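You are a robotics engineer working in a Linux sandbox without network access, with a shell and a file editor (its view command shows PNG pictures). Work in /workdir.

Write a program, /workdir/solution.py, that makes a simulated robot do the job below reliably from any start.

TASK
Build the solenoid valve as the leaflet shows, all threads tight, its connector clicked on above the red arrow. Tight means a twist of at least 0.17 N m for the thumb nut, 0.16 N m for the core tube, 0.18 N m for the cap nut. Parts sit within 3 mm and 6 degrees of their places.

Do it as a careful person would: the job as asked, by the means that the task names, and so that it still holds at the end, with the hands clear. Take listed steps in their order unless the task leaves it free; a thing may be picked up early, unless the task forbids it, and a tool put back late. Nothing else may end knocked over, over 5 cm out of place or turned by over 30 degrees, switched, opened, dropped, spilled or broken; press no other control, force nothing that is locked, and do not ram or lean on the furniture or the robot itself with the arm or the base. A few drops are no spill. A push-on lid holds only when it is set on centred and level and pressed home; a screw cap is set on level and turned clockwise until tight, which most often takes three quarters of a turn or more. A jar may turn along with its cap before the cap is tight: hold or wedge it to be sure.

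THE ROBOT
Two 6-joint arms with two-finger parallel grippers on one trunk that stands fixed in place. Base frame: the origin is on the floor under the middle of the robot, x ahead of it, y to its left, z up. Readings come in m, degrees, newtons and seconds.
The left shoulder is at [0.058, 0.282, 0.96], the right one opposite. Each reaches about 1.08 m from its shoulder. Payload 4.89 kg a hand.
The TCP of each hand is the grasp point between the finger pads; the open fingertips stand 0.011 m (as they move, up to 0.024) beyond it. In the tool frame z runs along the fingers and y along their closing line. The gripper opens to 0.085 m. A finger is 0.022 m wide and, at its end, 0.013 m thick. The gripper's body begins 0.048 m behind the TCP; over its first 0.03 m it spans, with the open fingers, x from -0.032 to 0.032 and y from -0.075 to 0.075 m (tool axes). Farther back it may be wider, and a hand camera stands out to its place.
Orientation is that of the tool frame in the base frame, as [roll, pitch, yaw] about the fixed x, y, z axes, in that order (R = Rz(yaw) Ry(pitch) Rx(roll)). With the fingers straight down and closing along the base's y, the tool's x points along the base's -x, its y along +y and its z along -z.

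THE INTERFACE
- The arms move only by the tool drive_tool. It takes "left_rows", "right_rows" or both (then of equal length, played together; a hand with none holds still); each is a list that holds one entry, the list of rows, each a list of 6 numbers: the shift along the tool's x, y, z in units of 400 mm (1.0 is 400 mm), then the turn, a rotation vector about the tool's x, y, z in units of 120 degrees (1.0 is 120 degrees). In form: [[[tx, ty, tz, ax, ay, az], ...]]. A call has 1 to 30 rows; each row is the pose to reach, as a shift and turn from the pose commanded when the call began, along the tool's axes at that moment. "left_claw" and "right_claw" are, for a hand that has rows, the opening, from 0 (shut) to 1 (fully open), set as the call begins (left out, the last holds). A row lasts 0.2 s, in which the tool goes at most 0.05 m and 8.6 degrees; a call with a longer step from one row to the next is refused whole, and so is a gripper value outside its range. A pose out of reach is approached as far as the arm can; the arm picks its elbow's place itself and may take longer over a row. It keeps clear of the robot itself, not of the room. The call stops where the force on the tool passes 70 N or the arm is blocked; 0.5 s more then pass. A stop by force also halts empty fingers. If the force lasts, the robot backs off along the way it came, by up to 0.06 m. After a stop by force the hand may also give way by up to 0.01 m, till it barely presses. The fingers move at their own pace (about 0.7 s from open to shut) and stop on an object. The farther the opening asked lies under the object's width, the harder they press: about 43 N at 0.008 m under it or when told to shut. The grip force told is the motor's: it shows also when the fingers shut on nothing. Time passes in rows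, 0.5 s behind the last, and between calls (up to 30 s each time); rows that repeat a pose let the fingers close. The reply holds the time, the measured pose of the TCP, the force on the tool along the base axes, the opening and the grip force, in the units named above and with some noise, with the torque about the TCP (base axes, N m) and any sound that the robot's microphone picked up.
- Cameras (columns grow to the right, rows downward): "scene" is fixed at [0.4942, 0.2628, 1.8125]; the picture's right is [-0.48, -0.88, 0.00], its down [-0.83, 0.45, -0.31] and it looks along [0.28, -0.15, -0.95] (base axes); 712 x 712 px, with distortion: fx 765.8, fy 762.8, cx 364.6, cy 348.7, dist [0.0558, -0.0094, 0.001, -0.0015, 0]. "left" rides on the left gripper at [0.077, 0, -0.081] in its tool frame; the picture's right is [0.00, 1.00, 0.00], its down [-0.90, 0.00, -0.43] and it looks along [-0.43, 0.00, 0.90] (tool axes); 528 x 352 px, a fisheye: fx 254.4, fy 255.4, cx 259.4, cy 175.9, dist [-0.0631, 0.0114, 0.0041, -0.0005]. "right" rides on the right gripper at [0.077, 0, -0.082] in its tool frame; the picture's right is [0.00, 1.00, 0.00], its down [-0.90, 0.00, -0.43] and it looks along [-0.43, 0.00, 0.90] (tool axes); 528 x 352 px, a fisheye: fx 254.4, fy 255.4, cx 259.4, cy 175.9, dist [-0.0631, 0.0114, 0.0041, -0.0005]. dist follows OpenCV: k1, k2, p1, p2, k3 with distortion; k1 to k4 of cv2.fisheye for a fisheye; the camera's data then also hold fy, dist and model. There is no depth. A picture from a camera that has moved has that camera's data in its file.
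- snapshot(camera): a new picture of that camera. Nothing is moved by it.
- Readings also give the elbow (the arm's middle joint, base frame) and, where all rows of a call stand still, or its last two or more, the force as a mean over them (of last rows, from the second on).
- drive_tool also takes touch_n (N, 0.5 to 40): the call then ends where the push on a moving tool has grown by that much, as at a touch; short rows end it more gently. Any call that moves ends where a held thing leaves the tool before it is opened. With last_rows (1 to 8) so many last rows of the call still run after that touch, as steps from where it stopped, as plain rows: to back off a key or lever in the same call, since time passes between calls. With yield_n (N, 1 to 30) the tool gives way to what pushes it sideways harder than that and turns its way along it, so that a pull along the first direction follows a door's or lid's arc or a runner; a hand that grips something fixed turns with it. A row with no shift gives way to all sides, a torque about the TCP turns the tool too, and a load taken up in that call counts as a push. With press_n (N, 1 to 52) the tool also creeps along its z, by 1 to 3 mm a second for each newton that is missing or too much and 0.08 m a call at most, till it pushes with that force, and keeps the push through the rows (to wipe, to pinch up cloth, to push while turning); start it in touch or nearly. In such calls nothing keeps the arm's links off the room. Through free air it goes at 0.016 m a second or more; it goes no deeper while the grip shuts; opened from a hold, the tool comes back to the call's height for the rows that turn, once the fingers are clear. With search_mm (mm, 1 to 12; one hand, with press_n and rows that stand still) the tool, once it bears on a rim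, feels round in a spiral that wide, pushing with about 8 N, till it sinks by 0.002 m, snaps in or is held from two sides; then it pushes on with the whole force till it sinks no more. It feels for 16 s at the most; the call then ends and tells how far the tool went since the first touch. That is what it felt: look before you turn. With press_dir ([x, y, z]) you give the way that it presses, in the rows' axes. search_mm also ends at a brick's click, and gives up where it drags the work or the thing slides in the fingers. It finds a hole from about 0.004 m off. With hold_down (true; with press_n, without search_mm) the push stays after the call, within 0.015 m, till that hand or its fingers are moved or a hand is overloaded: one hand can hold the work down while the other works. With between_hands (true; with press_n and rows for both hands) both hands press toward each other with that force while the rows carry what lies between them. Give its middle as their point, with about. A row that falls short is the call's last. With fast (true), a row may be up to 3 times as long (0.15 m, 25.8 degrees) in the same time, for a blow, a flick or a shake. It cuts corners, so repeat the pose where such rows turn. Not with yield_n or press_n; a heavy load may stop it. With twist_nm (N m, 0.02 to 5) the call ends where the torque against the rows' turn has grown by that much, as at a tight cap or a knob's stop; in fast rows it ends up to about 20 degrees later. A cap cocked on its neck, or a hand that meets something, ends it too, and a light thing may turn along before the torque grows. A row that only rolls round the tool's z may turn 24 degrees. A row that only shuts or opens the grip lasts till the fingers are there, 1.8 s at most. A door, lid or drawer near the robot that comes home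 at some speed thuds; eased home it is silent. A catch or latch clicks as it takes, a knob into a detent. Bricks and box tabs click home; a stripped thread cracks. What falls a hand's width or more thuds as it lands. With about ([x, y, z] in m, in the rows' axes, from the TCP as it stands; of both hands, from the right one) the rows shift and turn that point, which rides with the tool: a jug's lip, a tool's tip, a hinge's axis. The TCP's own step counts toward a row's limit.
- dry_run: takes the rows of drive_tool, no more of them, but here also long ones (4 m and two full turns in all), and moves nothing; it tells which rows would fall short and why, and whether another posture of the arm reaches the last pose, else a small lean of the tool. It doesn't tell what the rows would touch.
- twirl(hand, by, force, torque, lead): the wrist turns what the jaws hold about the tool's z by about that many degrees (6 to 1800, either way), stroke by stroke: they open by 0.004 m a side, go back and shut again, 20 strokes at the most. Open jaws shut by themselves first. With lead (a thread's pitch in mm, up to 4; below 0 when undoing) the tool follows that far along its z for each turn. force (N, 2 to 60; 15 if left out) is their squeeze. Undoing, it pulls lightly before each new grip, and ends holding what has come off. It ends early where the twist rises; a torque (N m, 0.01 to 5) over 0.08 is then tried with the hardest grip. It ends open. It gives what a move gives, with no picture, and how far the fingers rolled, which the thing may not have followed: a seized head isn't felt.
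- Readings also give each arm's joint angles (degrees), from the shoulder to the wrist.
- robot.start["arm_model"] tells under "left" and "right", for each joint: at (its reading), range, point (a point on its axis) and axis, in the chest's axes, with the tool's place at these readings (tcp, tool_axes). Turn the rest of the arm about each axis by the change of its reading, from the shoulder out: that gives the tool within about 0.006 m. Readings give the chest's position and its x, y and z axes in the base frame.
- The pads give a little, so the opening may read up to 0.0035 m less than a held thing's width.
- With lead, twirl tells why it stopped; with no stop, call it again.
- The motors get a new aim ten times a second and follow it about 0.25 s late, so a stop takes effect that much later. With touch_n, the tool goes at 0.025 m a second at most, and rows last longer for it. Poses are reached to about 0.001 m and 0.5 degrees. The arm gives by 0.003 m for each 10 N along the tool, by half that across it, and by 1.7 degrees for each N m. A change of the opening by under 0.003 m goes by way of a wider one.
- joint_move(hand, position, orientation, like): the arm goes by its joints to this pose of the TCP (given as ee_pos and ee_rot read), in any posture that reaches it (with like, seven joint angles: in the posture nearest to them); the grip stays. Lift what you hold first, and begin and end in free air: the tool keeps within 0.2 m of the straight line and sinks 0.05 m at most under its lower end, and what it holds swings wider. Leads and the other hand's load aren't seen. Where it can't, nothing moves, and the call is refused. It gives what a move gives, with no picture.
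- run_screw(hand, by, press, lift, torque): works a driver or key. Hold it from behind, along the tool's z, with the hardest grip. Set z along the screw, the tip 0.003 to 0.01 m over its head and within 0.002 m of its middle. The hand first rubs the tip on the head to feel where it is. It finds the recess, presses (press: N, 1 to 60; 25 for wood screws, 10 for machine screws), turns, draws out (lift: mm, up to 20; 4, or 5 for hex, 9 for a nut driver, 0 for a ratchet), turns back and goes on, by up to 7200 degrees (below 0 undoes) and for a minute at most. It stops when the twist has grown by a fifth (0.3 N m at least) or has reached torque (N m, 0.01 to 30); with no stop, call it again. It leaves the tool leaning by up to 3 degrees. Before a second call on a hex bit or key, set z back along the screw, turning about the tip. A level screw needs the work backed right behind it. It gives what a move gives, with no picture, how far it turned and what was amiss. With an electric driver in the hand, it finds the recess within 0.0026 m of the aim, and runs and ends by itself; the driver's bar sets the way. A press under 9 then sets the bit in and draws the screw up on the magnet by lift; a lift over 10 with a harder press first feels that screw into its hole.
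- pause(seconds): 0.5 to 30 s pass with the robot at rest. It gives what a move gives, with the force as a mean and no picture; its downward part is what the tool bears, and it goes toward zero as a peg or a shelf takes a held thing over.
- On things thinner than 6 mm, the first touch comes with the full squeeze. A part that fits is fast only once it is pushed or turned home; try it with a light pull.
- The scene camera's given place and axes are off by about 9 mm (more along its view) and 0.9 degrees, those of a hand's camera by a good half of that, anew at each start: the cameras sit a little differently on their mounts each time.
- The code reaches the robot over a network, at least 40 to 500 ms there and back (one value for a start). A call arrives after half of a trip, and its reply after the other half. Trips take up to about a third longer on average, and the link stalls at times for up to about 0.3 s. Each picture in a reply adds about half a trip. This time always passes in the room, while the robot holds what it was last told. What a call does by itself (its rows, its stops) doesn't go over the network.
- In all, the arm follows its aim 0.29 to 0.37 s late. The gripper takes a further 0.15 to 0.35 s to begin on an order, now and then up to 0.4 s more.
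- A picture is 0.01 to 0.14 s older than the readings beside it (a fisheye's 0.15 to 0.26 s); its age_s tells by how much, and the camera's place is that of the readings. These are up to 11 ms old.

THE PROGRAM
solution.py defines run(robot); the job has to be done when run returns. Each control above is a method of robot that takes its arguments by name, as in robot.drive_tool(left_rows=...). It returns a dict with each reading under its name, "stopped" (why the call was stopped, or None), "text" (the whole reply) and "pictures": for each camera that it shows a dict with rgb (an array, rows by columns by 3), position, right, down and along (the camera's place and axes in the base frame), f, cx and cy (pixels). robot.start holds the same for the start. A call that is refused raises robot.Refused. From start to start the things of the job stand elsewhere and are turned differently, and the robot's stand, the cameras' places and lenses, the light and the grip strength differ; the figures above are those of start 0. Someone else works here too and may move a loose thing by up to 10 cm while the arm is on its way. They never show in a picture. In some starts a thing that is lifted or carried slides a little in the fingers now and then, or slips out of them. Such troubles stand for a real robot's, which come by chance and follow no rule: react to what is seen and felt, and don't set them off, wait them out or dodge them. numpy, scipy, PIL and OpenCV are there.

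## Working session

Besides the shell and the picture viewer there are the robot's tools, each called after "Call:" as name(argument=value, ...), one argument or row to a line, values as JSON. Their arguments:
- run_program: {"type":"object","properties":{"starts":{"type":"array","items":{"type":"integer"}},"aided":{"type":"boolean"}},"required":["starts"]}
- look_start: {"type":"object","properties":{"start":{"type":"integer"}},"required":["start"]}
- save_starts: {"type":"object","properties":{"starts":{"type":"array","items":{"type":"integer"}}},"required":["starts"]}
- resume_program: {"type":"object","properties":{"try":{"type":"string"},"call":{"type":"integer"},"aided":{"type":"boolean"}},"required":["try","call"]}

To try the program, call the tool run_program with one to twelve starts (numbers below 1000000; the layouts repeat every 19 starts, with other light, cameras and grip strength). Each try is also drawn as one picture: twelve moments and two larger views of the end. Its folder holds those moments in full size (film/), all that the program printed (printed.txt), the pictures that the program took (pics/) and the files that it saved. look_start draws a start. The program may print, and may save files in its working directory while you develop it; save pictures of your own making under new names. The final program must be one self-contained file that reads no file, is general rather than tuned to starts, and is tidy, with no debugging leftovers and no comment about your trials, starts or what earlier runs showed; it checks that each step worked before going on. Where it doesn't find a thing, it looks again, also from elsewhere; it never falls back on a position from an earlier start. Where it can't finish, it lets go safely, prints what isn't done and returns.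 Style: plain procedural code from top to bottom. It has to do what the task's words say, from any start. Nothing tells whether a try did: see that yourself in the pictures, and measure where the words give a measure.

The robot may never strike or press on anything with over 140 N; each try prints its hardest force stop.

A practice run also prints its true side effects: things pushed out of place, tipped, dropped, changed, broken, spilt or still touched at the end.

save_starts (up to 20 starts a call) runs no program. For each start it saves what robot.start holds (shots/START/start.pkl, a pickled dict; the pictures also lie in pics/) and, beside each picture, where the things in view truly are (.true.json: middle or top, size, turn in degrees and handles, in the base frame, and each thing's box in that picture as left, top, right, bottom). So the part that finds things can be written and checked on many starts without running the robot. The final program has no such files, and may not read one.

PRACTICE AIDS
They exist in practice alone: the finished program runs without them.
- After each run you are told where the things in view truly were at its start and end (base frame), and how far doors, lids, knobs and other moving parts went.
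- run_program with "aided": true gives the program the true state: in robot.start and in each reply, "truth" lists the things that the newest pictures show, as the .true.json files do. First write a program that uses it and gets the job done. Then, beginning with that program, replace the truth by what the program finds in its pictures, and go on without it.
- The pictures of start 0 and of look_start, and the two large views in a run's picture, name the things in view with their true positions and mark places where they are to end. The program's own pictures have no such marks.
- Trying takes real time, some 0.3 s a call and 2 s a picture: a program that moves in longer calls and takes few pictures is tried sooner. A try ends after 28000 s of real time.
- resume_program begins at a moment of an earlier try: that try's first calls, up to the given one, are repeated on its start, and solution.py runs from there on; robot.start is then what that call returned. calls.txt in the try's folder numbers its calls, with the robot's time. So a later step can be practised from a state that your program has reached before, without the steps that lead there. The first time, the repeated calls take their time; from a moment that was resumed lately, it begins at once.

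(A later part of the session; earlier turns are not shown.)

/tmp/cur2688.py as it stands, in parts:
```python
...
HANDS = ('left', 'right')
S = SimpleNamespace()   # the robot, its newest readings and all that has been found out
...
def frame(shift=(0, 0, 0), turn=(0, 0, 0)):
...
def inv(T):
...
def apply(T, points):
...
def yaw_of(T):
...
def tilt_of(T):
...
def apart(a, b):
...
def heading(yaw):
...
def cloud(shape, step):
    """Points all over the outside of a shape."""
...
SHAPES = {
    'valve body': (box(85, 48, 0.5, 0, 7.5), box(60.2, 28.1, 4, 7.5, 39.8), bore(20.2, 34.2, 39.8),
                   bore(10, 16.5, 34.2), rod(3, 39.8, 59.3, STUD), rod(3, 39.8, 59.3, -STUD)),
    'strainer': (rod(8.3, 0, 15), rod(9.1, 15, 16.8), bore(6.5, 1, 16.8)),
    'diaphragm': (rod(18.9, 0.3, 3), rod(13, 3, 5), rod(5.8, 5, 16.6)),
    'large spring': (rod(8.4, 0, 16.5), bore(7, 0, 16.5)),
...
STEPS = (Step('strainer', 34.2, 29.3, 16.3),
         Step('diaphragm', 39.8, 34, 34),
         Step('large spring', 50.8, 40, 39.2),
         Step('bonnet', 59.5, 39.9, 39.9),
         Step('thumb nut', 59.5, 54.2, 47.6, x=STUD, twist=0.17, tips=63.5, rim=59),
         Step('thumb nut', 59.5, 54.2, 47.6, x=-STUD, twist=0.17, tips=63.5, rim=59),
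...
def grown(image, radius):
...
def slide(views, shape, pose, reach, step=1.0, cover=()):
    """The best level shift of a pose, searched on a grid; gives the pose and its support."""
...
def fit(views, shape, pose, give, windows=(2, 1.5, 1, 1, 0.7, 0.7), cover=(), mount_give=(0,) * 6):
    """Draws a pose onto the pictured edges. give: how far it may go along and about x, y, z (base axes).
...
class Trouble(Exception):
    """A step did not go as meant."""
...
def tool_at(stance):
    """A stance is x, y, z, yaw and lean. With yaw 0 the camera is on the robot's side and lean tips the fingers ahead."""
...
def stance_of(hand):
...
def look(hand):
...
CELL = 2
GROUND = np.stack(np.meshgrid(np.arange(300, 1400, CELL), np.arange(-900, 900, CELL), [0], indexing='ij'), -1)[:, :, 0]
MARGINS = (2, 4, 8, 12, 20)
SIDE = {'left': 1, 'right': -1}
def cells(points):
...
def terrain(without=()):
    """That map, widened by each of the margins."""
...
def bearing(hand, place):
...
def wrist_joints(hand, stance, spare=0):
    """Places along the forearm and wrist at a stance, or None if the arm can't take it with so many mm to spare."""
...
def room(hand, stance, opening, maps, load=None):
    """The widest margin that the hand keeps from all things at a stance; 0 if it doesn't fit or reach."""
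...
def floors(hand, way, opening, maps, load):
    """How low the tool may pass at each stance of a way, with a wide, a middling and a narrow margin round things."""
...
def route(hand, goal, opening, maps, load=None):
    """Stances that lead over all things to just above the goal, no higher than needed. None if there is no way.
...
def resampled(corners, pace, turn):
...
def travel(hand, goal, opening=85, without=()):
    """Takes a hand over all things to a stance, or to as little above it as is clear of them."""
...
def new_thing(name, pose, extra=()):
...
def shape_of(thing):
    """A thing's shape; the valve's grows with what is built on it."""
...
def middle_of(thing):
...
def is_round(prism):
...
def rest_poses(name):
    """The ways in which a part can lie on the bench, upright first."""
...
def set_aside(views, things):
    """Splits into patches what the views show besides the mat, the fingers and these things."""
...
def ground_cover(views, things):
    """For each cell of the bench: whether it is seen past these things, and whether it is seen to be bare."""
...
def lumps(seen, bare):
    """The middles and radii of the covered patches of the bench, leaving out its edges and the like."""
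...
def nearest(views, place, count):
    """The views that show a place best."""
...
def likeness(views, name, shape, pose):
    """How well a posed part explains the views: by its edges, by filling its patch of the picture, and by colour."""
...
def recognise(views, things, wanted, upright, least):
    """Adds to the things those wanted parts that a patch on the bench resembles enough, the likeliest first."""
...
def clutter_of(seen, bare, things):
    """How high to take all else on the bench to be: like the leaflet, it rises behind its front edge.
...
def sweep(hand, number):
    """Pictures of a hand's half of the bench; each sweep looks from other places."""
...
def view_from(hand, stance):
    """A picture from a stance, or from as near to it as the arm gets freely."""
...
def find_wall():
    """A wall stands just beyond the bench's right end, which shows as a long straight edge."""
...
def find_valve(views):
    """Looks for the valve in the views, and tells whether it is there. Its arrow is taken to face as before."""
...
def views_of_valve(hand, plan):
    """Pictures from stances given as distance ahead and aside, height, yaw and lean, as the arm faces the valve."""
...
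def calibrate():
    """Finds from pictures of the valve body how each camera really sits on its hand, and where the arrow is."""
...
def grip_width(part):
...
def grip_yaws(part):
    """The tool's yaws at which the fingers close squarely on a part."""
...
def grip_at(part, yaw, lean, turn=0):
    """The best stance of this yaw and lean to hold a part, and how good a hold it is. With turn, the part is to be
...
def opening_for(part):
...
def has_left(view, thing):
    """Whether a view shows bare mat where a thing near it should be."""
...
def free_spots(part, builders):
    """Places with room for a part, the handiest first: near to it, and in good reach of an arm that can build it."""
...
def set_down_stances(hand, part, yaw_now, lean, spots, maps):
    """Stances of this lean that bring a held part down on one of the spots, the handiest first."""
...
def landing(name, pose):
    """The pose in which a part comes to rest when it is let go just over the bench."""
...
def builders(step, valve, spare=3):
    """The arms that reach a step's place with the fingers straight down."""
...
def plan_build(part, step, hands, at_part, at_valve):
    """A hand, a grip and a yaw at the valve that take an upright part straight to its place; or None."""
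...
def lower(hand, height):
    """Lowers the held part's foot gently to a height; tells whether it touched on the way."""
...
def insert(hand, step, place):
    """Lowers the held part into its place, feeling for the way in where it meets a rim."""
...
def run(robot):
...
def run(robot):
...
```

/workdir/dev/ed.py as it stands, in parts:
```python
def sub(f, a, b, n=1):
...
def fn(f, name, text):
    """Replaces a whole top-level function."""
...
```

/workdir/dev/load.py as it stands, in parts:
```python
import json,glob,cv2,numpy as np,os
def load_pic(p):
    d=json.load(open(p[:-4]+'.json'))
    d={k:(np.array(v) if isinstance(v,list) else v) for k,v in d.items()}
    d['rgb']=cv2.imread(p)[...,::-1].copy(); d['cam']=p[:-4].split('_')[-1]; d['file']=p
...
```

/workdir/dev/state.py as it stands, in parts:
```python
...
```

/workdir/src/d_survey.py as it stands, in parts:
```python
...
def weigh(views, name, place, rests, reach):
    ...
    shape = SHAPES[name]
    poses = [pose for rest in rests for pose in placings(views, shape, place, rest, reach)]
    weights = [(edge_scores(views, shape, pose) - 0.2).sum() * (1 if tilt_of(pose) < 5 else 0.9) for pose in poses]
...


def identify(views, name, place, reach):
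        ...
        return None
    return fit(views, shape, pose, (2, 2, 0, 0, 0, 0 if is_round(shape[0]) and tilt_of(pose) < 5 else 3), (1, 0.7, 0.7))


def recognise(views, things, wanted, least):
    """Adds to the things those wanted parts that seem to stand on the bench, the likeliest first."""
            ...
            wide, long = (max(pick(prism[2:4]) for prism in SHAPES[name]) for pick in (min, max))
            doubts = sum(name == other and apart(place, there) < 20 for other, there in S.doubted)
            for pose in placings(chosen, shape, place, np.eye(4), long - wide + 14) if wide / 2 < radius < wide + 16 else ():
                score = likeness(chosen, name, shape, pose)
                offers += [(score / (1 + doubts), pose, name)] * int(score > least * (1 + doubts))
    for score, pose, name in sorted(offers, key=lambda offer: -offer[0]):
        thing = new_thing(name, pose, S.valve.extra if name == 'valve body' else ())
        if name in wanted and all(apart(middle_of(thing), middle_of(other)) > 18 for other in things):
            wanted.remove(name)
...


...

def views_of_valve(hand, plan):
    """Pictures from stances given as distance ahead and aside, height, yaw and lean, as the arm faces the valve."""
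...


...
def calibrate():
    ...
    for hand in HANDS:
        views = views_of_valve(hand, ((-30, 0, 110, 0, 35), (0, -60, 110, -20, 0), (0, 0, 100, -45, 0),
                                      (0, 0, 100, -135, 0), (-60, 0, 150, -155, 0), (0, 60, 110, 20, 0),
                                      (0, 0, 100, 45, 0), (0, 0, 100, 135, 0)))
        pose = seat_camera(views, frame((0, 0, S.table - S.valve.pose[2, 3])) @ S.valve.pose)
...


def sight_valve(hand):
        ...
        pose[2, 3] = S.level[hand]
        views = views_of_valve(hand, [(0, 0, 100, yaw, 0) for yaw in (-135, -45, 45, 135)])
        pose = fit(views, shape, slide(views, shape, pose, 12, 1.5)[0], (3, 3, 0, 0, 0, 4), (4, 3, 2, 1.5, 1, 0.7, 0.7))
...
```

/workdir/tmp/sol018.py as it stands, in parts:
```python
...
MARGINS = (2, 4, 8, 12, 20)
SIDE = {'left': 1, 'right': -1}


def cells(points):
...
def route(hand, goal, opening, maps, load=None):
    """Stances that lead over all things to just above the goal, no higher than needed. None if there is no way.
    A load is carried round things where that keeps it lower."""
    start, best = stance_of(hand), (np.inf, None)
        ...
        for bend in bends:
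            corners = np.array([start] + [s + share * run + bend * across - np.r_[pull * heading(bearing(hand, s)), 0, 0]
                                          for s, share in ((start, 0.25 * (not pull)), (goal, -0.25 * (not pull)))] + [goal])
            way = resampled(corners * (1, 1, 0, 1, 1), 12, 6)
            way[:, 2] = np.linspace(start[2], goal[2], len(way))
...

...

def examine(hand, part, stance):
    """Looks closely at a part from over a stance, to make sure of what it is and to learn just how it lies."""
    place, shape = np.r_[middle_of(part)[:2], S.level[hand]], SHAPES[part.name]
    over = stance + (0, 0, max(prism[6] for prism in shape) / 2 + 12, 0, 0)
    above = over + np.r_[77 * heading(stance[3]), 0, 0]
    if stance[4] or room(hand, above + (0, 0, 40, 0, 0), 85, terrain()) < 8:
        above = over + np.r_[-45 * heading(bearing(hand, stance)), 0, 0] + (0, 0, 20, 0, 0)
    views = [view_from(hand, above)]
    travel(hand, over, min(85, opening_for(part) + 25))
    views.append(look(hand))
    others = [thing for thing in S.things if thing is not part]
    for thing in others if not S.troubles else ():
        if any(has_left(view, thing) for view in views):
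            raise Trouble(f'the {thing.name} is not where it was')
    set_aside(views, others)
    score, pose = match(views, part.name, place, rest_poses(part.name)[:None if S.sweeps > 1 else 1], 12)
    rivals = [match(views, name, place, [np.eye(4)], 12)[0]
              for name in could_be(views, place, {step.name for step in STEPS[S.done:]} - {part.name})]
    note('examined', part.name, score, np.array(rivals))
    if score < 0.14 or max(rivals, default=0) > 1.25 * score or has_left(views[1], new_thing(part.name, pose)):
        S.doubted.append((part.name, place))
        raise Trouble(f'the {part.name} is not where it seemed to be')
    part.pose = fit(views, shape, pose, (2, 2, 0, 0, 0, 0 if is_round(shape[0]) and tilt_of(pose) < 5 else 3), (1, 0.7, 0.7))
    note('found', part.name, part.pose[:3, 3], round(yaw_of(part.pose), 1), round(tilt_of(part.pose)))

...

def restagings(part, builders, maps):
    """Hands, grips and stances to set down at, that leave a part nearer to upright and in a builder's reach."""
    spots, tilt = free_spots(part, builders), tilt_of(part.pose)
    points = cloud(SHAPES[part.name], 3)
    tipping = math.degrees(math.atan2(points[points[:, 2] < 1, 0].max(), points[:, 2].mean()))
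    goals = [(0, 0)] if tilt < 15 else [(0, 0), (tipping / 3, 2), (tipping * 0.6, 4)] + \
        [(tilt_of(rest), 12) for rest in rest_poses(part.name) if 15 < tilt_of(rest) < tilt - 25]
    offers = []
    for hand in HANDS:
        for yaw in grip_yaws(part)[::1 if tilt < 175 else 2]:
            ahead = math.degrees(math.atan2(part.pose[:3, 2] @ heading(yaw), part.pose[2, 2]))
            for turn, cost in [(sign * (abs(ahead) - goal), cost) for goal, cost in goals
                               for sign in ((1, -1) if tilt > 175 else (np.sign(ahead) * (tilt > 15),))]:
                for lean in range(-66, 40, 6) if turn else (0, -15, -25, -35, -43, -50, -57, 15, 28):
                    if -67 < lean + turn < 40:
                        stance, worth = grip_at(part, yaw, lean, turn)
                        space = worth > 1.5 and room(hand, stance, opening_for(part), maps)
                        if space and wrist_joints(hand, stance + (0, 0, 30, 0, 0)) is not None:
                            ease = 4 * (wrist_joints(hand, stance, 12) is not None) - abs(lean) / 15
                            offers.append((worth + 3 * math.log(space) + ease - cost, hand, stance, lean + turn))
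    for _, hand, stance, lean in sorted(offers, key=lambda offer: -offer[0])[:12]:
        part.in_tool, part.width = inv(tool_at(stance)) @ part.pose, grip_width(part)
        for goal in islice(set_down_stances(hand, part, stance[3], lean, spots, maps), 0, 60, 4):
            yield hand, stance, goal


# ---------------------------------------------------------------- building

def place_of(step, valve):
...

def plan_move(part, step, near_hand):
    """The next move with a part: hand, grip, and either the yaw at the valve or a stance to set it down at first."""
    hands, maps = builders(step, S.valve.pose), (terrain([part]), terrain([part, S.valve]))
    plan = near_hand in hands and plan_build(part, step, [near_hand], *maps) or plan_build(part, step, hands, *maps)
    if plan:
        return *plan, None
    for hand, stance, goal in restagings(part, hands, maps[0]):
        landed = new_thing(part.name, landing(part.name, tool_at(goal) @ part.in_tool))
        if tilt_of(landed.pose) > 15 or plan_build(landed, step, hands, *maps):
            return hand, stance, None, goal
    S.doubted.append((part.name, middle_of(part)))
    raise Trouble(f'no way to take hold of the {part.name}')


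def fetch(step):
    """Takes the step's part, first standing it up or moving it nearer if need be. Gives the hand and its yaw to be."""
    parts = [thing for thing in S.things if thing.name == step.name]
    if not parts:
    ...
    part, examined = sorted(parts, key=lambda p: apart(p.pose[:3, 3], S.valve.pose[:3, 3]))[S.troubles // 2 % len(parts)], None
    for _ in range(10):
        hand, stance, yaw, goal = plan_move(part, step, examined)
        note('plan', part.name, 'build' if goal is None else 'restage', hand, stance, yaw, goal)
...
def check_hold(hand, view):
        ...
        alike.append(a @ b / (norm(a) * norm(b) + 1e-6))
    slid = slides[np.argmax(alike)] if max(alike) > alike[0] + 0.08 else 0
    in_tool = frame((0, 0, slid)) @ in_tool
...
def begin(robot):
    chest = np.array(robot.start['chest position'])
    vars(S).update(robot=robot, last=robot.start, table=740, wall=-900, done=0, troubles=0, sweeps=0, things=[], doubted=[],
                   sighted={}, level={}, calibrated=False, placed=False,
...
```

```bash
cd /workdir; export OMP_NUM_THREADS=1; cat > tmp/t.py <<'E'
import sys; sys.path.insert(0,'/workdir/dev')
from sets import *
import tools, cProfile, pstats
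tools.note=lambda *a:0
t0=time.process_time(); views,loose=open_set('/workdir/tmp/set/018_start30_0140.pkl'); print('views',time.process_time()-t0)
def go():
    things=[]; wanted=[s.name for s in STEPS[S.done:]]
    recognise(views,things,['valve body'],0.25); recognise(views,things,wanted,0.35); recognise(views,things,wanted,0.16)
cProfile.run('go()','/tmp/prof'); pstats.Stats('/tmp/prof').sort_stats('cumtime').print_stats(22)
E
python3 tmp/t.py | grep -E 'views|sol|cv2|built-in|method' | cut -c1-130 &
cat > tmp/t2.py <<'E'
import sys; sys.path.insert(0,'/workdir/dev')
from state import *
restore('/workdir/tmp/s36_584.pkl'); print(S.wall, stance_of('right'))
goal=np.array([711.59,-398.84,797,10,-15]); a=stance_of('right')
for z in (797,840,880,920):
  for dx,dy in ((0,0),(-130,0),(0,60),(60,60)):
    print(z,dx,dy,''.join('.' if wrist_joints('right',np.r_[a[0]+dx,a[1]+dy,z,a[3:]+(goal-a)[3:]*k/20]) is not None else 'X' for k in range(21)))
E
python3 tmp/t2.py; wait
```

```text
-597.5 [ 710.   -398.8   840.2   -99.73   15.  ]
797 0 0 .............XXXX....
797 -130 0 .....................
797 0 60 .....................
797 60 60 .....................
840 0 0 .............XXXX....
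840 -130 0 .....................
840 0 60 .....................
840 60 60 .....................
880 0 0 .............XXXX....
880 -130 0 .....................
880 0 60 .....................
880 60 60 .....................
920 0 0 .............XXXX....
920 -130 0 .....................
920 0 60 .....................
920 60 60 .....................
views 1.3819408050000002
        1    0.000    0.000   78.528   78.528 {built-in method builtins.exec}
        3    0.026    0.009   78.528   26.176 sol:795(recognise)
      103    0.032    0.000   55.841    0.542 sol:762(placings)
     6057    1.643    0.000   37.883    0.006 sol:295(model_edges)
     1491    2.035    0.001   36.521    0.024 sol:337(slide)
     1417    0.029    0.000   33.043    0.023 sol:766(<genexpr>)
     4661    2.778    0.001   27.686    0.006 sol:93(seen_edges)
      177    0.620    0.004   19.201    0.108 sol:352(fit)
     4661    2.375    0.001   14.896    0.003 sol:117(hidden)
     8977    2.922    0.000   13.988    0.002 sol:284(in_sight)
     9322   11.508    0.001   12.246    0.001 sol:70(inside)
        3    1.612    0.537   11.810    3.937 sol:664(ground_cover)
     3765    3.321    0.001    8.759    0.002 sol:309(edge_support)
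      882    0.015    0.000    8.631    0.010 sol:669(<genexpr>)
      177    0.277    0.002    7.865    0.044 sol:744(likeness)
     6179    0.079    0.000    7.517    0.001 sol:280(sample)
     2292    2.146    0.001    6.263    0.003 sol:315(edge_offsets)
    92579    5.688    0.000    5.688    0.000 {method 'reduce' of 'numpy.ufunc' objects}
```

```bash
cd /workdir; export OMP_NUM_THREADS=1; cat > tmp/t2.py <<'E'
import sys; sys.path.insert(0,'/workdir/dev')
from state import *
restore('/workdir/tmp/s36_584.pkl')
goal=np.array([711.59,-398.84,797,10,-15]); start=stance_of('right'); hand='right'; maps=terrain()
print(route(hand,goal,55,maps))
corners=np.array([start]+[s-np.r_[130*heading(bearing(hand,s)),0,0] for s in (start,goal)]+[goal])
way=resampled(corners*(1,1,0,1,1),12,6); way[:,2]=np.linspace(start[2],goal[2],len(way))
print(np.c_[way,floors(hand,way,55,maps,None).T][::2])
E
python3 tmp/t2.py
```

```text
None
[[ 710.   -398.8   840.2   -99.73   15.    774.48  766.89  765.69]
 [ 686.23 -399.58  838.09  -99.73   15.    836.08  836.08  836.08]
 [ 662.46 -400.37  835.99  -99.73   15.    836.08  836.08  829.32]
 [ 638.7  -401.15  833.88  -99.73   15.    798.09  785.49  784.05]
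 [ 614.93 -401.93  831.77  -99.73   15.    773.09  771.05  762.33]
 [ 591.16 -402.71  829.66  -99.73   15.    786.61  773.09  763.7 ]
 [ 580.16 -403.08  827.56  -93.61   13.33  780.95  764.32  762.15]
 [ 580.33 -403.08  825.45  -82.14   10.19  788.16  780.56  761.76]
 [ 580.49 -403.08  823.34  -70.67    7.06  790.83  783.23  761.3 ]
 [ 580.66 -403.09  821.23  -59.2     3.92  793.58  785.98  778.38]
 [ 580.82 -403.09  819.13  -47.73    0.78  790.08  782.48  760.2 ]
 [ 580.99 -403.09  817.02  -36.26   -2.35  779.3   760.5   760.5 ]
 [ 581.16 -403.09  814.91  -24.79   -5.49  761.05  761.05  761.05]
 [ 581.32 -403.09  812.8   -13.32   -8.62  761.54  761.54  761.54]
 [ 581.49 -403.1   810.7    -1.85  -11.76  761.96  761.96  761.96]
 [ 581.65 -403.1   808.59    9.62  -14.9   762.32  762.32  762.32]
 [ 604.63 -402.35  806.48   10.    -15.    762.33  762.33  762.33]
 [ 628.4  -401.57  804.38   10.    -15.    800.13  792.53  784.93]
 [ 652.17 -400.79  802.27   10.    -15.    807.33  807.33  807.33]
 [ 675.94 -400.01  800.16   10.    -15.    803.41  802.8   801.38]
 [ 699.71 -399.23  798.05   10.    -15.    774.48  769.37  768.38]]
```

```bash
cd /workdir; export OMP_NUM_THREADS=1; cat >> tmp/t2.py <<'E'
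print()
for pull in (0,130):
  corners=np.array([start]+[s-np.r_[pull*heading(bearing(hand,s)),0,0] for s in (start,goal)]+[goal])
  way=resampled(corners*(1,1,0,1,1),12,6); way[:,2]=np.linspace(start[2],goal[2],len(way))
  print(''.join('.' if np.isfinite(f) else 'X' for f in floors(hand,way,55,maps,None)[0]))
  for z in (800,850,900): print(z,''.join('.' if wrist_joints(hand,np.r_[s[:2],z,s[3:]]) is not None else 'X' for s in way))
E
python3 tmp/t2.py | tail -8
```

```text
............XXXX....
800 ............XXXX....
850 ............XXXX....
900 ............XXXX....
.........................X................
800 .........................X................
850 .........................X................
900 .........................X................
```

```bash
cd /workdir; export OMP_NUM_THREADS=1; python3 - <<'E'
import sys; sys.path.insert(0,'dev')
from ed import *
sub('c','''            corners = np.array([start] + [s + share * run + bend * across - np.r_[pull * heading(bearing(hand, s)), 0, 0]
                                          for s, share in ((start, 0.25 * (not pull)), (goal, -0.25 * (not pull)))] + [goal])
''','''            corners = np.array([start, start + run / 4 + bend * across, goal - run / 4 + bend * across, goal])
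            if pull:
                corners[1:3] = [np.r_[s[:2] + pull * (HUB - s[:2]) / apart(HUB, s), s[2:]] for s in (start, goal)]
''')
sub('c','''    A load is carried round things where that keeps it lower."""''','''    A load is carried round things where that keeps it lower. Where need be, the hand draws back to turn."""''')
sub('c','''SIDE = {'left': 1, 'right': -1}
''','''SIDE = {'left': 1, 'right': -1}
HUB = np.array([200, 0])    # toward here a hand gains reach and gets clear of the wall
''')
fn('c','heights','''
def heights(without=(), trim=0):
    """A map of how high things stand on the bench. The clutter's outline is drawn wide; trim takes some of that off."""
    tops = -grown(-S.clutter, trim // CELL)
    for thing in S.things:
        if not any(thing is other for other in without):
            points = apply(thing.pose, cloud(shape_of(thing), 1.5))
            np.maximum.at(tops, cells(points), points[:, 2] - S.table)
    return tops
''')
fn('c','terrain','''
def terrain(without=(), trim=0):
    """That map, widened by each of the margins."""
    tops = heights(without, trim)
    return {margin: grown(tops, margin // CELL) for margin in MARGINS}
''')
fn('d','placings','''
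def turns(shape, pose):
    """Whether it shows when a shape in this pose is turned on the bench."""
    return not is_round(shape[0]) or 5 < tilt_of(pose) < 175


def placings(views, shape, place, rest, reach):
    """The rough poses near a place in which a shape that rests this way fits the views' edges best."""
    yaws = range(0, 360, 6 if shape[0][2] > 50 else 15) if turns(shape, rest) else (0,)
    poses, scores = zip(*(slide(views[:2 if any(yaws) else None], shape, frame(place, (0, 0, yaw)) @ rest, reach,
                                max(1.5, reach / 12)) for yaw in yaws))
    return [poses[i] for i in np.argsort(scores)[::-1] if scores[i] >= max(scores[i - 1], scores[(i + 1) % len(yaws)])][:3]


def refined(views, shape, pose):
    return fit(views, shape, slide(views, shape, pose, 4)[0], (3, 3, 0, 0, 0, 8 * turns(shape, pose)), (3, 2, 1.5, 1))
''')
sub('d',"poses = [pose for rest in rests for pose in placings(views, shape, place, rest, reach)]","poses = [refined(views, shape, pose) for rest in rests for pose in placings(views, shape, place, rest, reach)]")
sub('d',"(2, 2, 0, 0, 0, 0 if is_round(shape[0]) and tilt_of(pose) < 5 else 3), (1, 0.7, 0.7))","(2, 2, 0, 0, 0, 3 * turns(shape, pose)), (1, 0.7, 0.7))")
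sub('d','''                score = likeness(chosen, name, shape, pose)
                offers += [(score / (1 + doubts), pose, name)] * int(score > least * (1 + doubts))
''','''                if likeness(chosen, name, shape, pose) > 0.02:
                    pose = refined(chosen, shape, pose)
                    offers.append((likeness(chosen, name, shape, pose) / (1 + doubts), pose, name))
''')
sub('d','''        if name in wanted and all(''','''        if score > least and name in wanted and all(''')
fn('d','views_of_valve','''
def views_of(hand, place, plan):
    """Pictures from stances given as distance ahead and aside, height, yaw and lean, as the arm faces a place."""
    facing = bearing(hand, place) + 9 * SIDE[hand]
    return [view_from(hand, (*(place + ahead * heading(facing) + aside * heading(facing + 90) + (0, 0, height)),
                             facing + yaw, lean)) for ahead, aside, height, yaw, lean in plan]


def views_round(hand, place):
    """Close pictures of a place on the bench, from above and from either side."""
    return views_of(hand, place, ((77, 0, 80, 0, 0), (0, 20, 75, -90, 0), (0, -20, 75, 90, 0)))
''')
sub('d','''views = views_of_valve(hand, ((-30, 0, 110, 0, 35), (0, -60, 110, -20, 0), (0, 0, 100, -45, 0),
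                                      (0, 0, 100, -135, 0), (-60, 0, 150, -155, 0), (0, 60, 110, 20, 0),
                                      (0, 0, 100, 45, 0), (0, 0, 100, 135, 0)))''','''views = views_of(hand, S.valve.pose[:3, 3],
                         ((-30, 0, 110, 0, 35), (0, -60, 110, -20, 0), (0, 0, 100, -45, 0), (0, 0, 100, -135, 0),
                          (-60, 0, 150, -155, 0), (0, 60, 110, 20, 0), (0, 0, 100, 45, 0), (0, 0, 100, 135, 0)))''')
sub('d',"views_of_valve(hand, [(0","views_of(hand, pose[:3, 3], [(0")
E
cat > tmp/t.py <<'E'
import sys; sys.path.insert(0,'/workdir/dev')
from sets import *
import tools
seen=[]
def note(*a): seen.append(a)
tools.note=note
for f in sys.argv[1:]:
    views,loose=open_set(f); t0=time.process_time(); seen.clear(); true_valve=S.valve.pose
    things=[S.valve]; wanted=[s.name for s in STEPS[S.done:]]
    recognise(views,things,wanted,0.35); recognise(views,things,wanted,0.16); t3=time.process_time()
    out=[]
    for th,a in zip(things[1:],seen):
        d,tl=min([(apart(th.pose[:3,3],truth_pose(t)[:3,3]),t['tilt']) for t in loose if nm(t)==th.name] or [(999,0)])
        if d>4 or a[2]<0.22 or tl>5: out.append('%s %.2f off %.0f t%d'%(th.name,a[2],d,tl))
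    L=lumps(*ground_cover(views,things))
    for name in set(wanted):
        ts=[t for t in loose if nm(t)==name and all(apart(th.pose[:3,3],truth_pose(t)[:3,3])>5 or th.name!=name for th in things)]
        if not ts: out.append('MISSING %s (no truth)'%name); continue
        t=ts[0]; p=np.array(t['centre'])*1000; t1=time.process_time()
        W=[]
        for q,r in L:
            ch=nearest(views,q,3)
            if ch and r<35:
                pose,w=weigh(ch,name,q,rest_poses(name),14); W.append((round(w),round(apart(middle_of(new_thing(name,pose)),p)),round(r)))
        W.sort(reverse=True); rank=[i for i,w in enumerate(W) if w[1]<15]
        out.append('MISSING %s t%d rank %s of %d cpu %.0f %s'%(name,t['tilt'],rank[:1],len(W),time.process_time()-t1,W[:3]))
    print(f[-16:-4],'done',S.done,'cpu %.0f'%(t3-t0),'; '.join(out),flush=True)
E
S=tmp/set/018_start; timeout 570 sh -c "python3 tmp/t.py ${S}38_0111.pkl ${S}38_0236.pkl ${S}44_0116.pkl ${S}30_0419.pkl & python3 tmp/t.py ${S}42_0115.pkl ${S}42_0276.pkl ${S}45_0105.pkl ${S}30_0511.pkl; wait"
```

```text
start42_0115 done 0 cpu 49 small spring 0.27 off 1 t180; thumb nut 0.20 off 6 t90; cap nut 0.19 off 2 t90; MISSING strainer t90 rank [0] of 28 cpu 14 [(50, 0, 12), (32, 736, 6), (31, 248, 8)]; MISSING plunger t90 rank [0] of 28 cpu 12 [(57, 3, 10), (8, 492, 10), (8, 490, 10)]
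start38_0111 done 0 cpu 58 MISSING plunger t90 rank [0] of 22 cpu 10 [(105, 2, 11), (14, 195, 12), (11, 722, 10)]; MISSING large spring t90 rank [1] of 22 cpu 8 [(50, 624, 18), (39, 1, 11), (29, 215, 8)]; MISSING thumb nut t61 rank [1] of 22 cpu 23 [(30, 338, 18), (29, 2, 9), (26, 482, 10)]; MISSING core tube t99 rank [0] of 22 cpu 13 [(192, 10, 16), (13, 982, 10), (13, 921, 10)]
start42_0276 done 0 cpu 44 strainer 0.54 off 0 t180; small spring 0.25 off 1 t180; cap nut 0.20 off 2 t90; thumb nut 0.19 off 6 t90; MISSING plunger t90 rank [0] of 27 cpu 13 [(57, 3, 12), (11, 517, 10), (10, 508, 10)]
start38_0236 done 0 cpu 53 large spring 0.17 off 215 t90; MISSING plunger t90 rank [0] of 23 cpu 9 [(84, 1, 13), (11, 741, 10), (11, 740, 10)]; MISSING thumb nut t61 rank [0] of 23 cpu 23 [(30, 2, 8), (29, 339, 18), (29, 339, 18)]; MISSING core tube t99 rank [0] of 23 cpu 17 [(186, 10, 17), (13, 276, 18), (12, 982, 10)]
start45_0105 done 0 cpu 54 large spring 0.20 off 182 t0; MISSING strainer t90 rank [] of 33 cpu 19 [(48, 623, 7), (25, 219, 14), (20, 355, 18)]; MISSING plunger t90 rank [0] of 33 cpu 18 [(87, 2, 10), (14, 935, 8), (14, 935, 8)]
start30_0511 done 6 cpu 30 MISSING cap nut t0 rank [0] of 20 cpu 14 [(244, 1, 16), (74, 48, 20), (31, 403, 30)]
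start44_0116 done 0 cpu 55 MISSING large spring t90 rank [5] of 21 cpu 11 [(45, 241, 8), (45, 241, 8), (31, 658, 6)]; MISSING thumb nut t61 rank [0] of 21 cpu 26 [(72, 2, 8), (72, 2, 8), (23, 557, 6)]
start30_0419 done 6 cpu 20 MISSING plunger t0 rank [0] of 13 cpu 5 [(48, 2, 12), (14, 660, 30), (14, 611, 31)]
```

```bash
cd /workdir; export OMP_NUM_THREADS=1; python3 - <<'E'
import sys; sys.path.insert(0,'dev')
from ed import *
fn('d','survey','''
def search(views, name, sure):
    """Looks closely at the patches that the sure things don't explain, the likeliest first, till one is the part."""
    offers, tried, reach = [], [], 8 + np.ptp(cloud(SHAPES[name], 3), axis=0).max() / 3.5
    for place, radius in lumps(*ground_cover(views, sure)):
        if radius < 35 and nearest(views, place, 3):
            pose, weight = weigh(nearest(views, place, 3), name, place, rest_poses(name), reach)
            offers.append((weight / doubts(name, place), np.r_[middle_of(new_thing(name, pose))[:2], S.table]))
    for weight, place in sorted(offers, key=lambda offer: -offer[0]):
        if len(tried) < 6 and all(apart(place, other) > 20 for other in tried):
            tried.append(place)
            close = views_round(HANDS[int(place[1] < 0)], place)
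            set_aside(close, sure)
            part = new_thing(name, identify(close, name, place, 12))
            note('searched', name, place, weight, part.pose is not None)
            if part.pose is not None:
                S.things = [part] + [thing for thing in S.things if thing is S.valve or
                                     thing.name != name and apart(middle_of(thing), middle_of(part)) > 14]
                S.clutter = clutter_of(*ground_cover(views + close, S.things), S.things)
                return


def survey():
    """Finds the valve and all parts that are still to be built, and maps what else stands on the bench."""
    if S.wall == GROUND[0, 0, 1]:
        find_wall()
    views = [view for hand in HANDS for view in sweep(hand, S.sweeps)]
    S.sweeps += 1
    half = len(views) // 2
    if not (find_valve(views) if S.calibrated else find_valve(views[:half]) or find_valve(views[half:])):
        raise Trouble('the valve body is not to be seen')
    if not S.calibrated:
        S.things = [S.valve]
        S.clutter = np.maximum(clutter_of(*ground_cover(views, S.things), S.things), 80)
        calibrate()
    sure, wanted, needed = [S.valve], [step.name for step in STEPS[S.done:]], STEPS[S.done].name
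    recognise(views, sure, wanted, 0.35)
    S.things = list(sure)
    recognise(views, S.things, wanted, 0.16)
    S.clutter = clutter_of(*ground_cover(views, S.things), S.things)
    if not S.placed and needed not in [thing.name for thing in (sure if S.sweeps > 1 else S.things)]:
        search(views, needed, sure)
''')
sub('d','''            doubts = sum(name == other and apart(place, there) < 20 for other, there in S.doubted)
''','')
sub('d',"/ (1 + doubts), pose, name))","/ doubts(name, place), pose, name))")
sub('d','''def recognise(views''','''def doubts(name, place):
    """One, and one more for each time that a hand has gone for this part at this place before."""
    return 1 + sum(name == other and apart(place, there) < 20 for other, there in S.tried)


def recognise(views''')
sub('f',"doubted=[]","tried=[]")
fn('e','examine','''
def examine(hand, part, stance):
    """Looks closely at a part, at last from over a stance, to make sure of what it is and to learn just how it lies.
    Tells whether these pictures suffice: a fallen part has to be seen from all round."""
    place, wary = np.r_[middle_of(part)[:2], S.level[hand]], S.troubles or tilt_of(part.pose) > 15
    over = stance + (0, 0, max(prism[6] for prism in SHAPES[part.name]) / 2 + 12, 0, 0)
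    above = over + np.r_[77 * heading(stance[3]), 0, 0]
    if stance[4] or room(hand, above + (0, 0, 40, 0, 0), 85, terrain()) < 8:
        above = over + np.r_[-45 * heading(bearing(hand, stance)), 0, 0] + (0, 0, 20, 0, 0)
    views = views_round(hand, place) if wary else [view_from(hand, above)]
    travel(hand, over, min(85, opening_for(part) + 25))
    views.append(look(hand))
    others = [thing for thing in S.things if thing is not part]
    for thing in others if not S.troubles else ():
        if any(has_left(view, thing) for view in views):
            raise Trouble(f'the {thing.name} is not where it was')
    set_aside(views, others)
    pose = identify(views, part.name, place, 12)
    if pose is None or has_left(views[-1], new_thing(part.name, pose)):
        raise Trouble(f'the {part.name} is not where it seemed to be')
    part.pose = pose
    note('found', part.name, part.pose[:3, 3], round(yaw_of(part.pose), 1), round(tilt_of(part.pose)))
    return wary or tilt_of(pose) < 15
''')
fn('e','restagings','''
def restagings(part, builders, maps):
    """Hands, grips and stances to set down at, that leave a part in a builder's reach and, if it can be, more upright."""
    spots, tilt = free_spots(part, builders), tilt_of(part.pose)
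    points = cloud(SHAPES[part.name], 3)
    tipping = math.degrees(math.atan2(points[points[:, 2] < 1, 0].max(), points[:, 2].mean()))
    goals = [] if tilt < 15 else [(0, 0), (tipping / 3, 2), (tipping * 0.6, 4)] + \\
        [(tilt_of(rest), 12) for rest in rest_poses(part.name) if 15 < tilt_of(rest) < tilt - 25]
    offers = []
    for hand in HANDS:
        for yaw in grip_yaws(part)[::1 if tilt < 175 else 2]:
            ahead = math.degrees(math.atan2(part.pose[:3, 2] @ heading(yaw), part.pose[2, 2]))
            for turn, cost in [(0, 25)] + [(sign * (abs(ahead) - goal), cost) for goal, cost in goals
                                           for sign in ((1, -1) if tilt > 175 else (np.sign(ahead),))]:
                for lean in range(-66, 40, 6) if turn else (0, -15, -25, -35, -43, -50, -57, 15, 28):
                    if -67 < lean + turn < 40:
                        stance, worth = grip_at(part, yaw, lean, turn)
                        space = worth > 1.5 and room(hand, stance, opening_for(part), maps)
                        if space and wrist_joints(hand, stance + (0, 0, 30, 0, 0)) is not None:
                            ease = 4 * (wrist_joints(hand, stance, 12) is not None) - abs(lean) / 15 - \\
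                                abs(yaw - stance_of(hand)[3]) / 150
                            offers.append((worth + 3 * math.log(space) + ease - cost, hand, stance, turn))
    offers.sort(key=lambda offer: -offer[0])
    for _, hand, stance, turn in offers[:12] + [offer for offer in offers[12:] if not offer[3]][:4]:
        part.in_tool, part.width = inv(tool_at(stance)) @ part.pose, grip_width(part)
        for goal in islice(set_down_stances(hand, part, stance[3], stance[4] + turn, spots, maps), 0, 60, 4):
            yield hand, stance, goal
''')
fn('f','plan_move','''
def plan_move(part, step, near_hand):
    """The next move with a part: hand, grip, and either the yaw at the valve or a stance to set it down at first.
    A part that stays lying is to lie across the arm, for so it can be stood up."""
    hands = builders(step, S.valve.pose)
    for trim in (0, 6):
        maps = terrain([part], trim), terrain([part, S.valve])
        plan = near_hand in hands and plan_build(part, step, [near_hand], *maps) or plan_build(part, step, hands, *maps)
        if plan:
            return *plan, None
        for hand, stance, goal in restagings(part, hands, maps[0]):
            landed = new_thing(part.name, landing(part.name, tool_at(goal) @ part.in_tool))
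            across = abs(landed.pose[:3, 2] @ heading(bearing(hand, goal))) < 0.7
            if across if tilt_of(landed.pose) > 15 else plan_build(landed, step, hands, *maps):
                return hand, stance, None, goal
    raise Trouble(f'no way to take hold of the {part.name}')
''')
sub('f','''    for _ in range(10):
        hand, stance, yaw, goal = plan_move''','''    S.tried.append((part.name, middle_of(part)))
    for _ in range(14):
        hand, stance, yaw, goal = plan_move''')
sub('f','''            examine(hand, part, stance)
            examined = hand
''','''            examined = hand if examine(hand, part, stance) else None
''')
sub('f',"if max(alike) > alike[0] + 0.08 else 0","if max(alike) > max(alike[0] + 0.08, 0.35) else 0")
E
sed -i 's/S.doubted/S.tried/g' dev/*.py; grep -h '^#.* hold ' runs/01[5-8]*/log.txt | sed 's/.*hold //; s/fit.*//' | awk '{n=NF; k=$1 ($2=="slid"?"":$2); if ($(n-3)>0) print "SLID", $0; a[k]=a[k]" "$(n-1)} END {for (k in a) print k, a[k]}'
```

```text
SLID strainer slid -1.1 yaw 0.0 sup 0.34 0.43 <true [775. 136. 792.] yaw -59 tilt 0>
SLID diaphragm slid -0.7 yaw 0.0 sup 0.65 0.67 <true [778. 135. 793.] yaw -52 tilt 1>
SLID large spring slid -2.7 yaw 0.0 sup 0.16 0.37 <true [775. 135. 805.] yaw 161 tilt 0>
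SLID bonnet slid 5.7 yaw 2.1 sup 0.15 0.49 <true [776. 136. 808.] yaw 165 tilt 0>
SLID thumb nut slid -0.1 yaw -0.0 sup 0.50 0.50 <true [822. 122. 812.] yaw -143 tilt 0>
SLID thumb nut slid -1.2 yaw 0.0 sup 0.46 0.56 <true [729. 150. 812.] yaw 53 tilt 1>
SLID plunger slid -0.7 yaw 0.0 sup 0.35 0.38 <true [776. 134. 821.] yaw -23 tilt 1>
SLID of the small spring 
SLID small spring slid -1.6 yaw 0.0 sup 0.30 0.49 <true [775. 136. 854.] yaw 14 tilt 0>
SLID small spring slid 0.3 yaw 0.0 sup 0.45 0.46 <true [779. 135. 848.] yaw 10 tilt 2>
SLID core tube slid -1.1 yaw -0.0 sup 0.29 0.39 <true [774. 136. 861.] yaw 116 tilt 1>
SLID of the strainer 
SLID of the strainer 
SLID of the strainer 
SLID of the strainer 
SLID strainer slid -0.5 yaw 0.0 sup 0.45 0.48 <true [ 765. -105.  794.] yaw -155 tilt 1>
SLID strainer slid 11.0 yaw 0.0 sup 0.34 0.46 <true [ 766. -105.  785.] yaw -156 tilt 7>
SLID diaphragm slid -0.2 yaw 0.0 sup 0.74 0.74 <true [ 766. -103.  792.] yaw 107 tilt 1>
SLID of the large spring 
SLID of the large spring 
SLID of the large spring 
SLID of the large spring 
SLID of the large spring 
SLID thumb nut slid 3.2 alike 0.16 0.54 
SLID strainer slid 0.8 alike 0.40 0.49 
SLID thumb nut slid 0.8 alike 0.51 0.64 
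SLID small spring slid 9.6 alike 0.06 0.30 
SLID bonnet slid 2.0 alike 0.51 0.61 
SLID of the plunger 
SLID of the plunger 
SLID core tube slid 3.6 alike 0.45 0.61 
SLID of the plunger 
SLID of the plunger 
ofthe  small the the the the large large large large large the the the the
coretube  tilt 0.58 0.69 0.63 0.61 0.65 0.74 0.74 0.65 0.45
smallspring  tilt tilt 0.30 0.25 0.20 0.26 0.19 0.06 0.21 0.28 0.25
strainer  tilt tilt tilt 0.63 0.49 0.40 0.39 0.42 0.54 0.53 0.49 0.51 0.56
coilring  0.66 0.65 0.68 0.61 0.68 0.68 0.67
connector  0.57 0.72 0.55 0.27 0.54 0.78 0.36
capnut  0.59 0.51 0.60 0.55 0.43 0.57 0.55
plunger  tilt 0.49 0.54 0.53 0.53 0.64 0.57 0.75 0.60
thumbnut  tilt tilt 0.54 0.59 0.63 0.60 0.16 0.45 0.51 0.56 0.40 0.65 0.59 0.71 0.66 0.53 0.43 0.45 0.64 0.64 0.61 0.65 0.61 0.65 0.52
largespring  tilt 0.41 0.30 0.49 0.21 0.35 0.39 0.16 0.33 0.34 0.37
coil  0.80 0.83 0.68 0.65 0.83 0.72 0.87 0.80
diaphragm  tilt tilt 0.88 0.81 0.78 0.78 0.80 0.83 0.83 0.85 0.84 0.81
bonnet  tilt 0.85 0.62 0.46 0.66 0.71 0.73 0.64 0.76 0.69 0.51 0.69 0.46 0.45 0.37 0.70
```

```bash
cd /workdir; ls; wc -l src/*.py; cat dev/mk.sh; ls dev tmp | head -120
```

```text
dev
pics
runs
shots
solution.py
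src
start0
tmp
  207 src/a_head.py
  175 src/b_vision.py
  237 src/c_motion.py
  393 src/d_survey.py
  189 src/e_hold.py
  366 src/f_build.py
 1567 total
#!/bin/bash
cd /workdir; cat src/*.py dev/rec.py "$@" > solution.py; python3 -m py_compile solution.py && wc -l solution.py; rm -rf __pycache__
dev:
base.py
cal0.npy
cal1.py
cal2.py
cam.py
ed.py
ex.py
ex1.py
ex2.py
ex3.py
ex4.py
exall.py
geo.py
holds.py
lg.sh
load.py
mk.sh
mkex.py
mks.py
mkset.py
mock.py
mot.py
notes.sh
peek.py
peek2.py
plan_real.py
plan_test.py
proto.py
rec.py
rec_test.py
replay.py
score.py
scramble.py
sets.py
showscore.py
state.py
surv.py
t1.py
t2.py
t3.py
tools.py
vis.py

tmp:
a.png
b.png
cur.py
cur2.py
d.py
d1.log
d1.py
e1.py
e2.py
e3.py
e4.py
ex
hyp
leaf.png
m0.png
m1.png
m1.py
m11.txt
m15.txt
m2.py
mem.py
mock_all.txt
o.txt
o1
o1.txt
o2
o2.txt
q.py
replay.txt
s30.pkl
s36_584.pkl
s38_162.pkl
score
scr.py
set
sol018.py
sol018s.py
src_018
t.py
t2.py
x.py
x1.py
```

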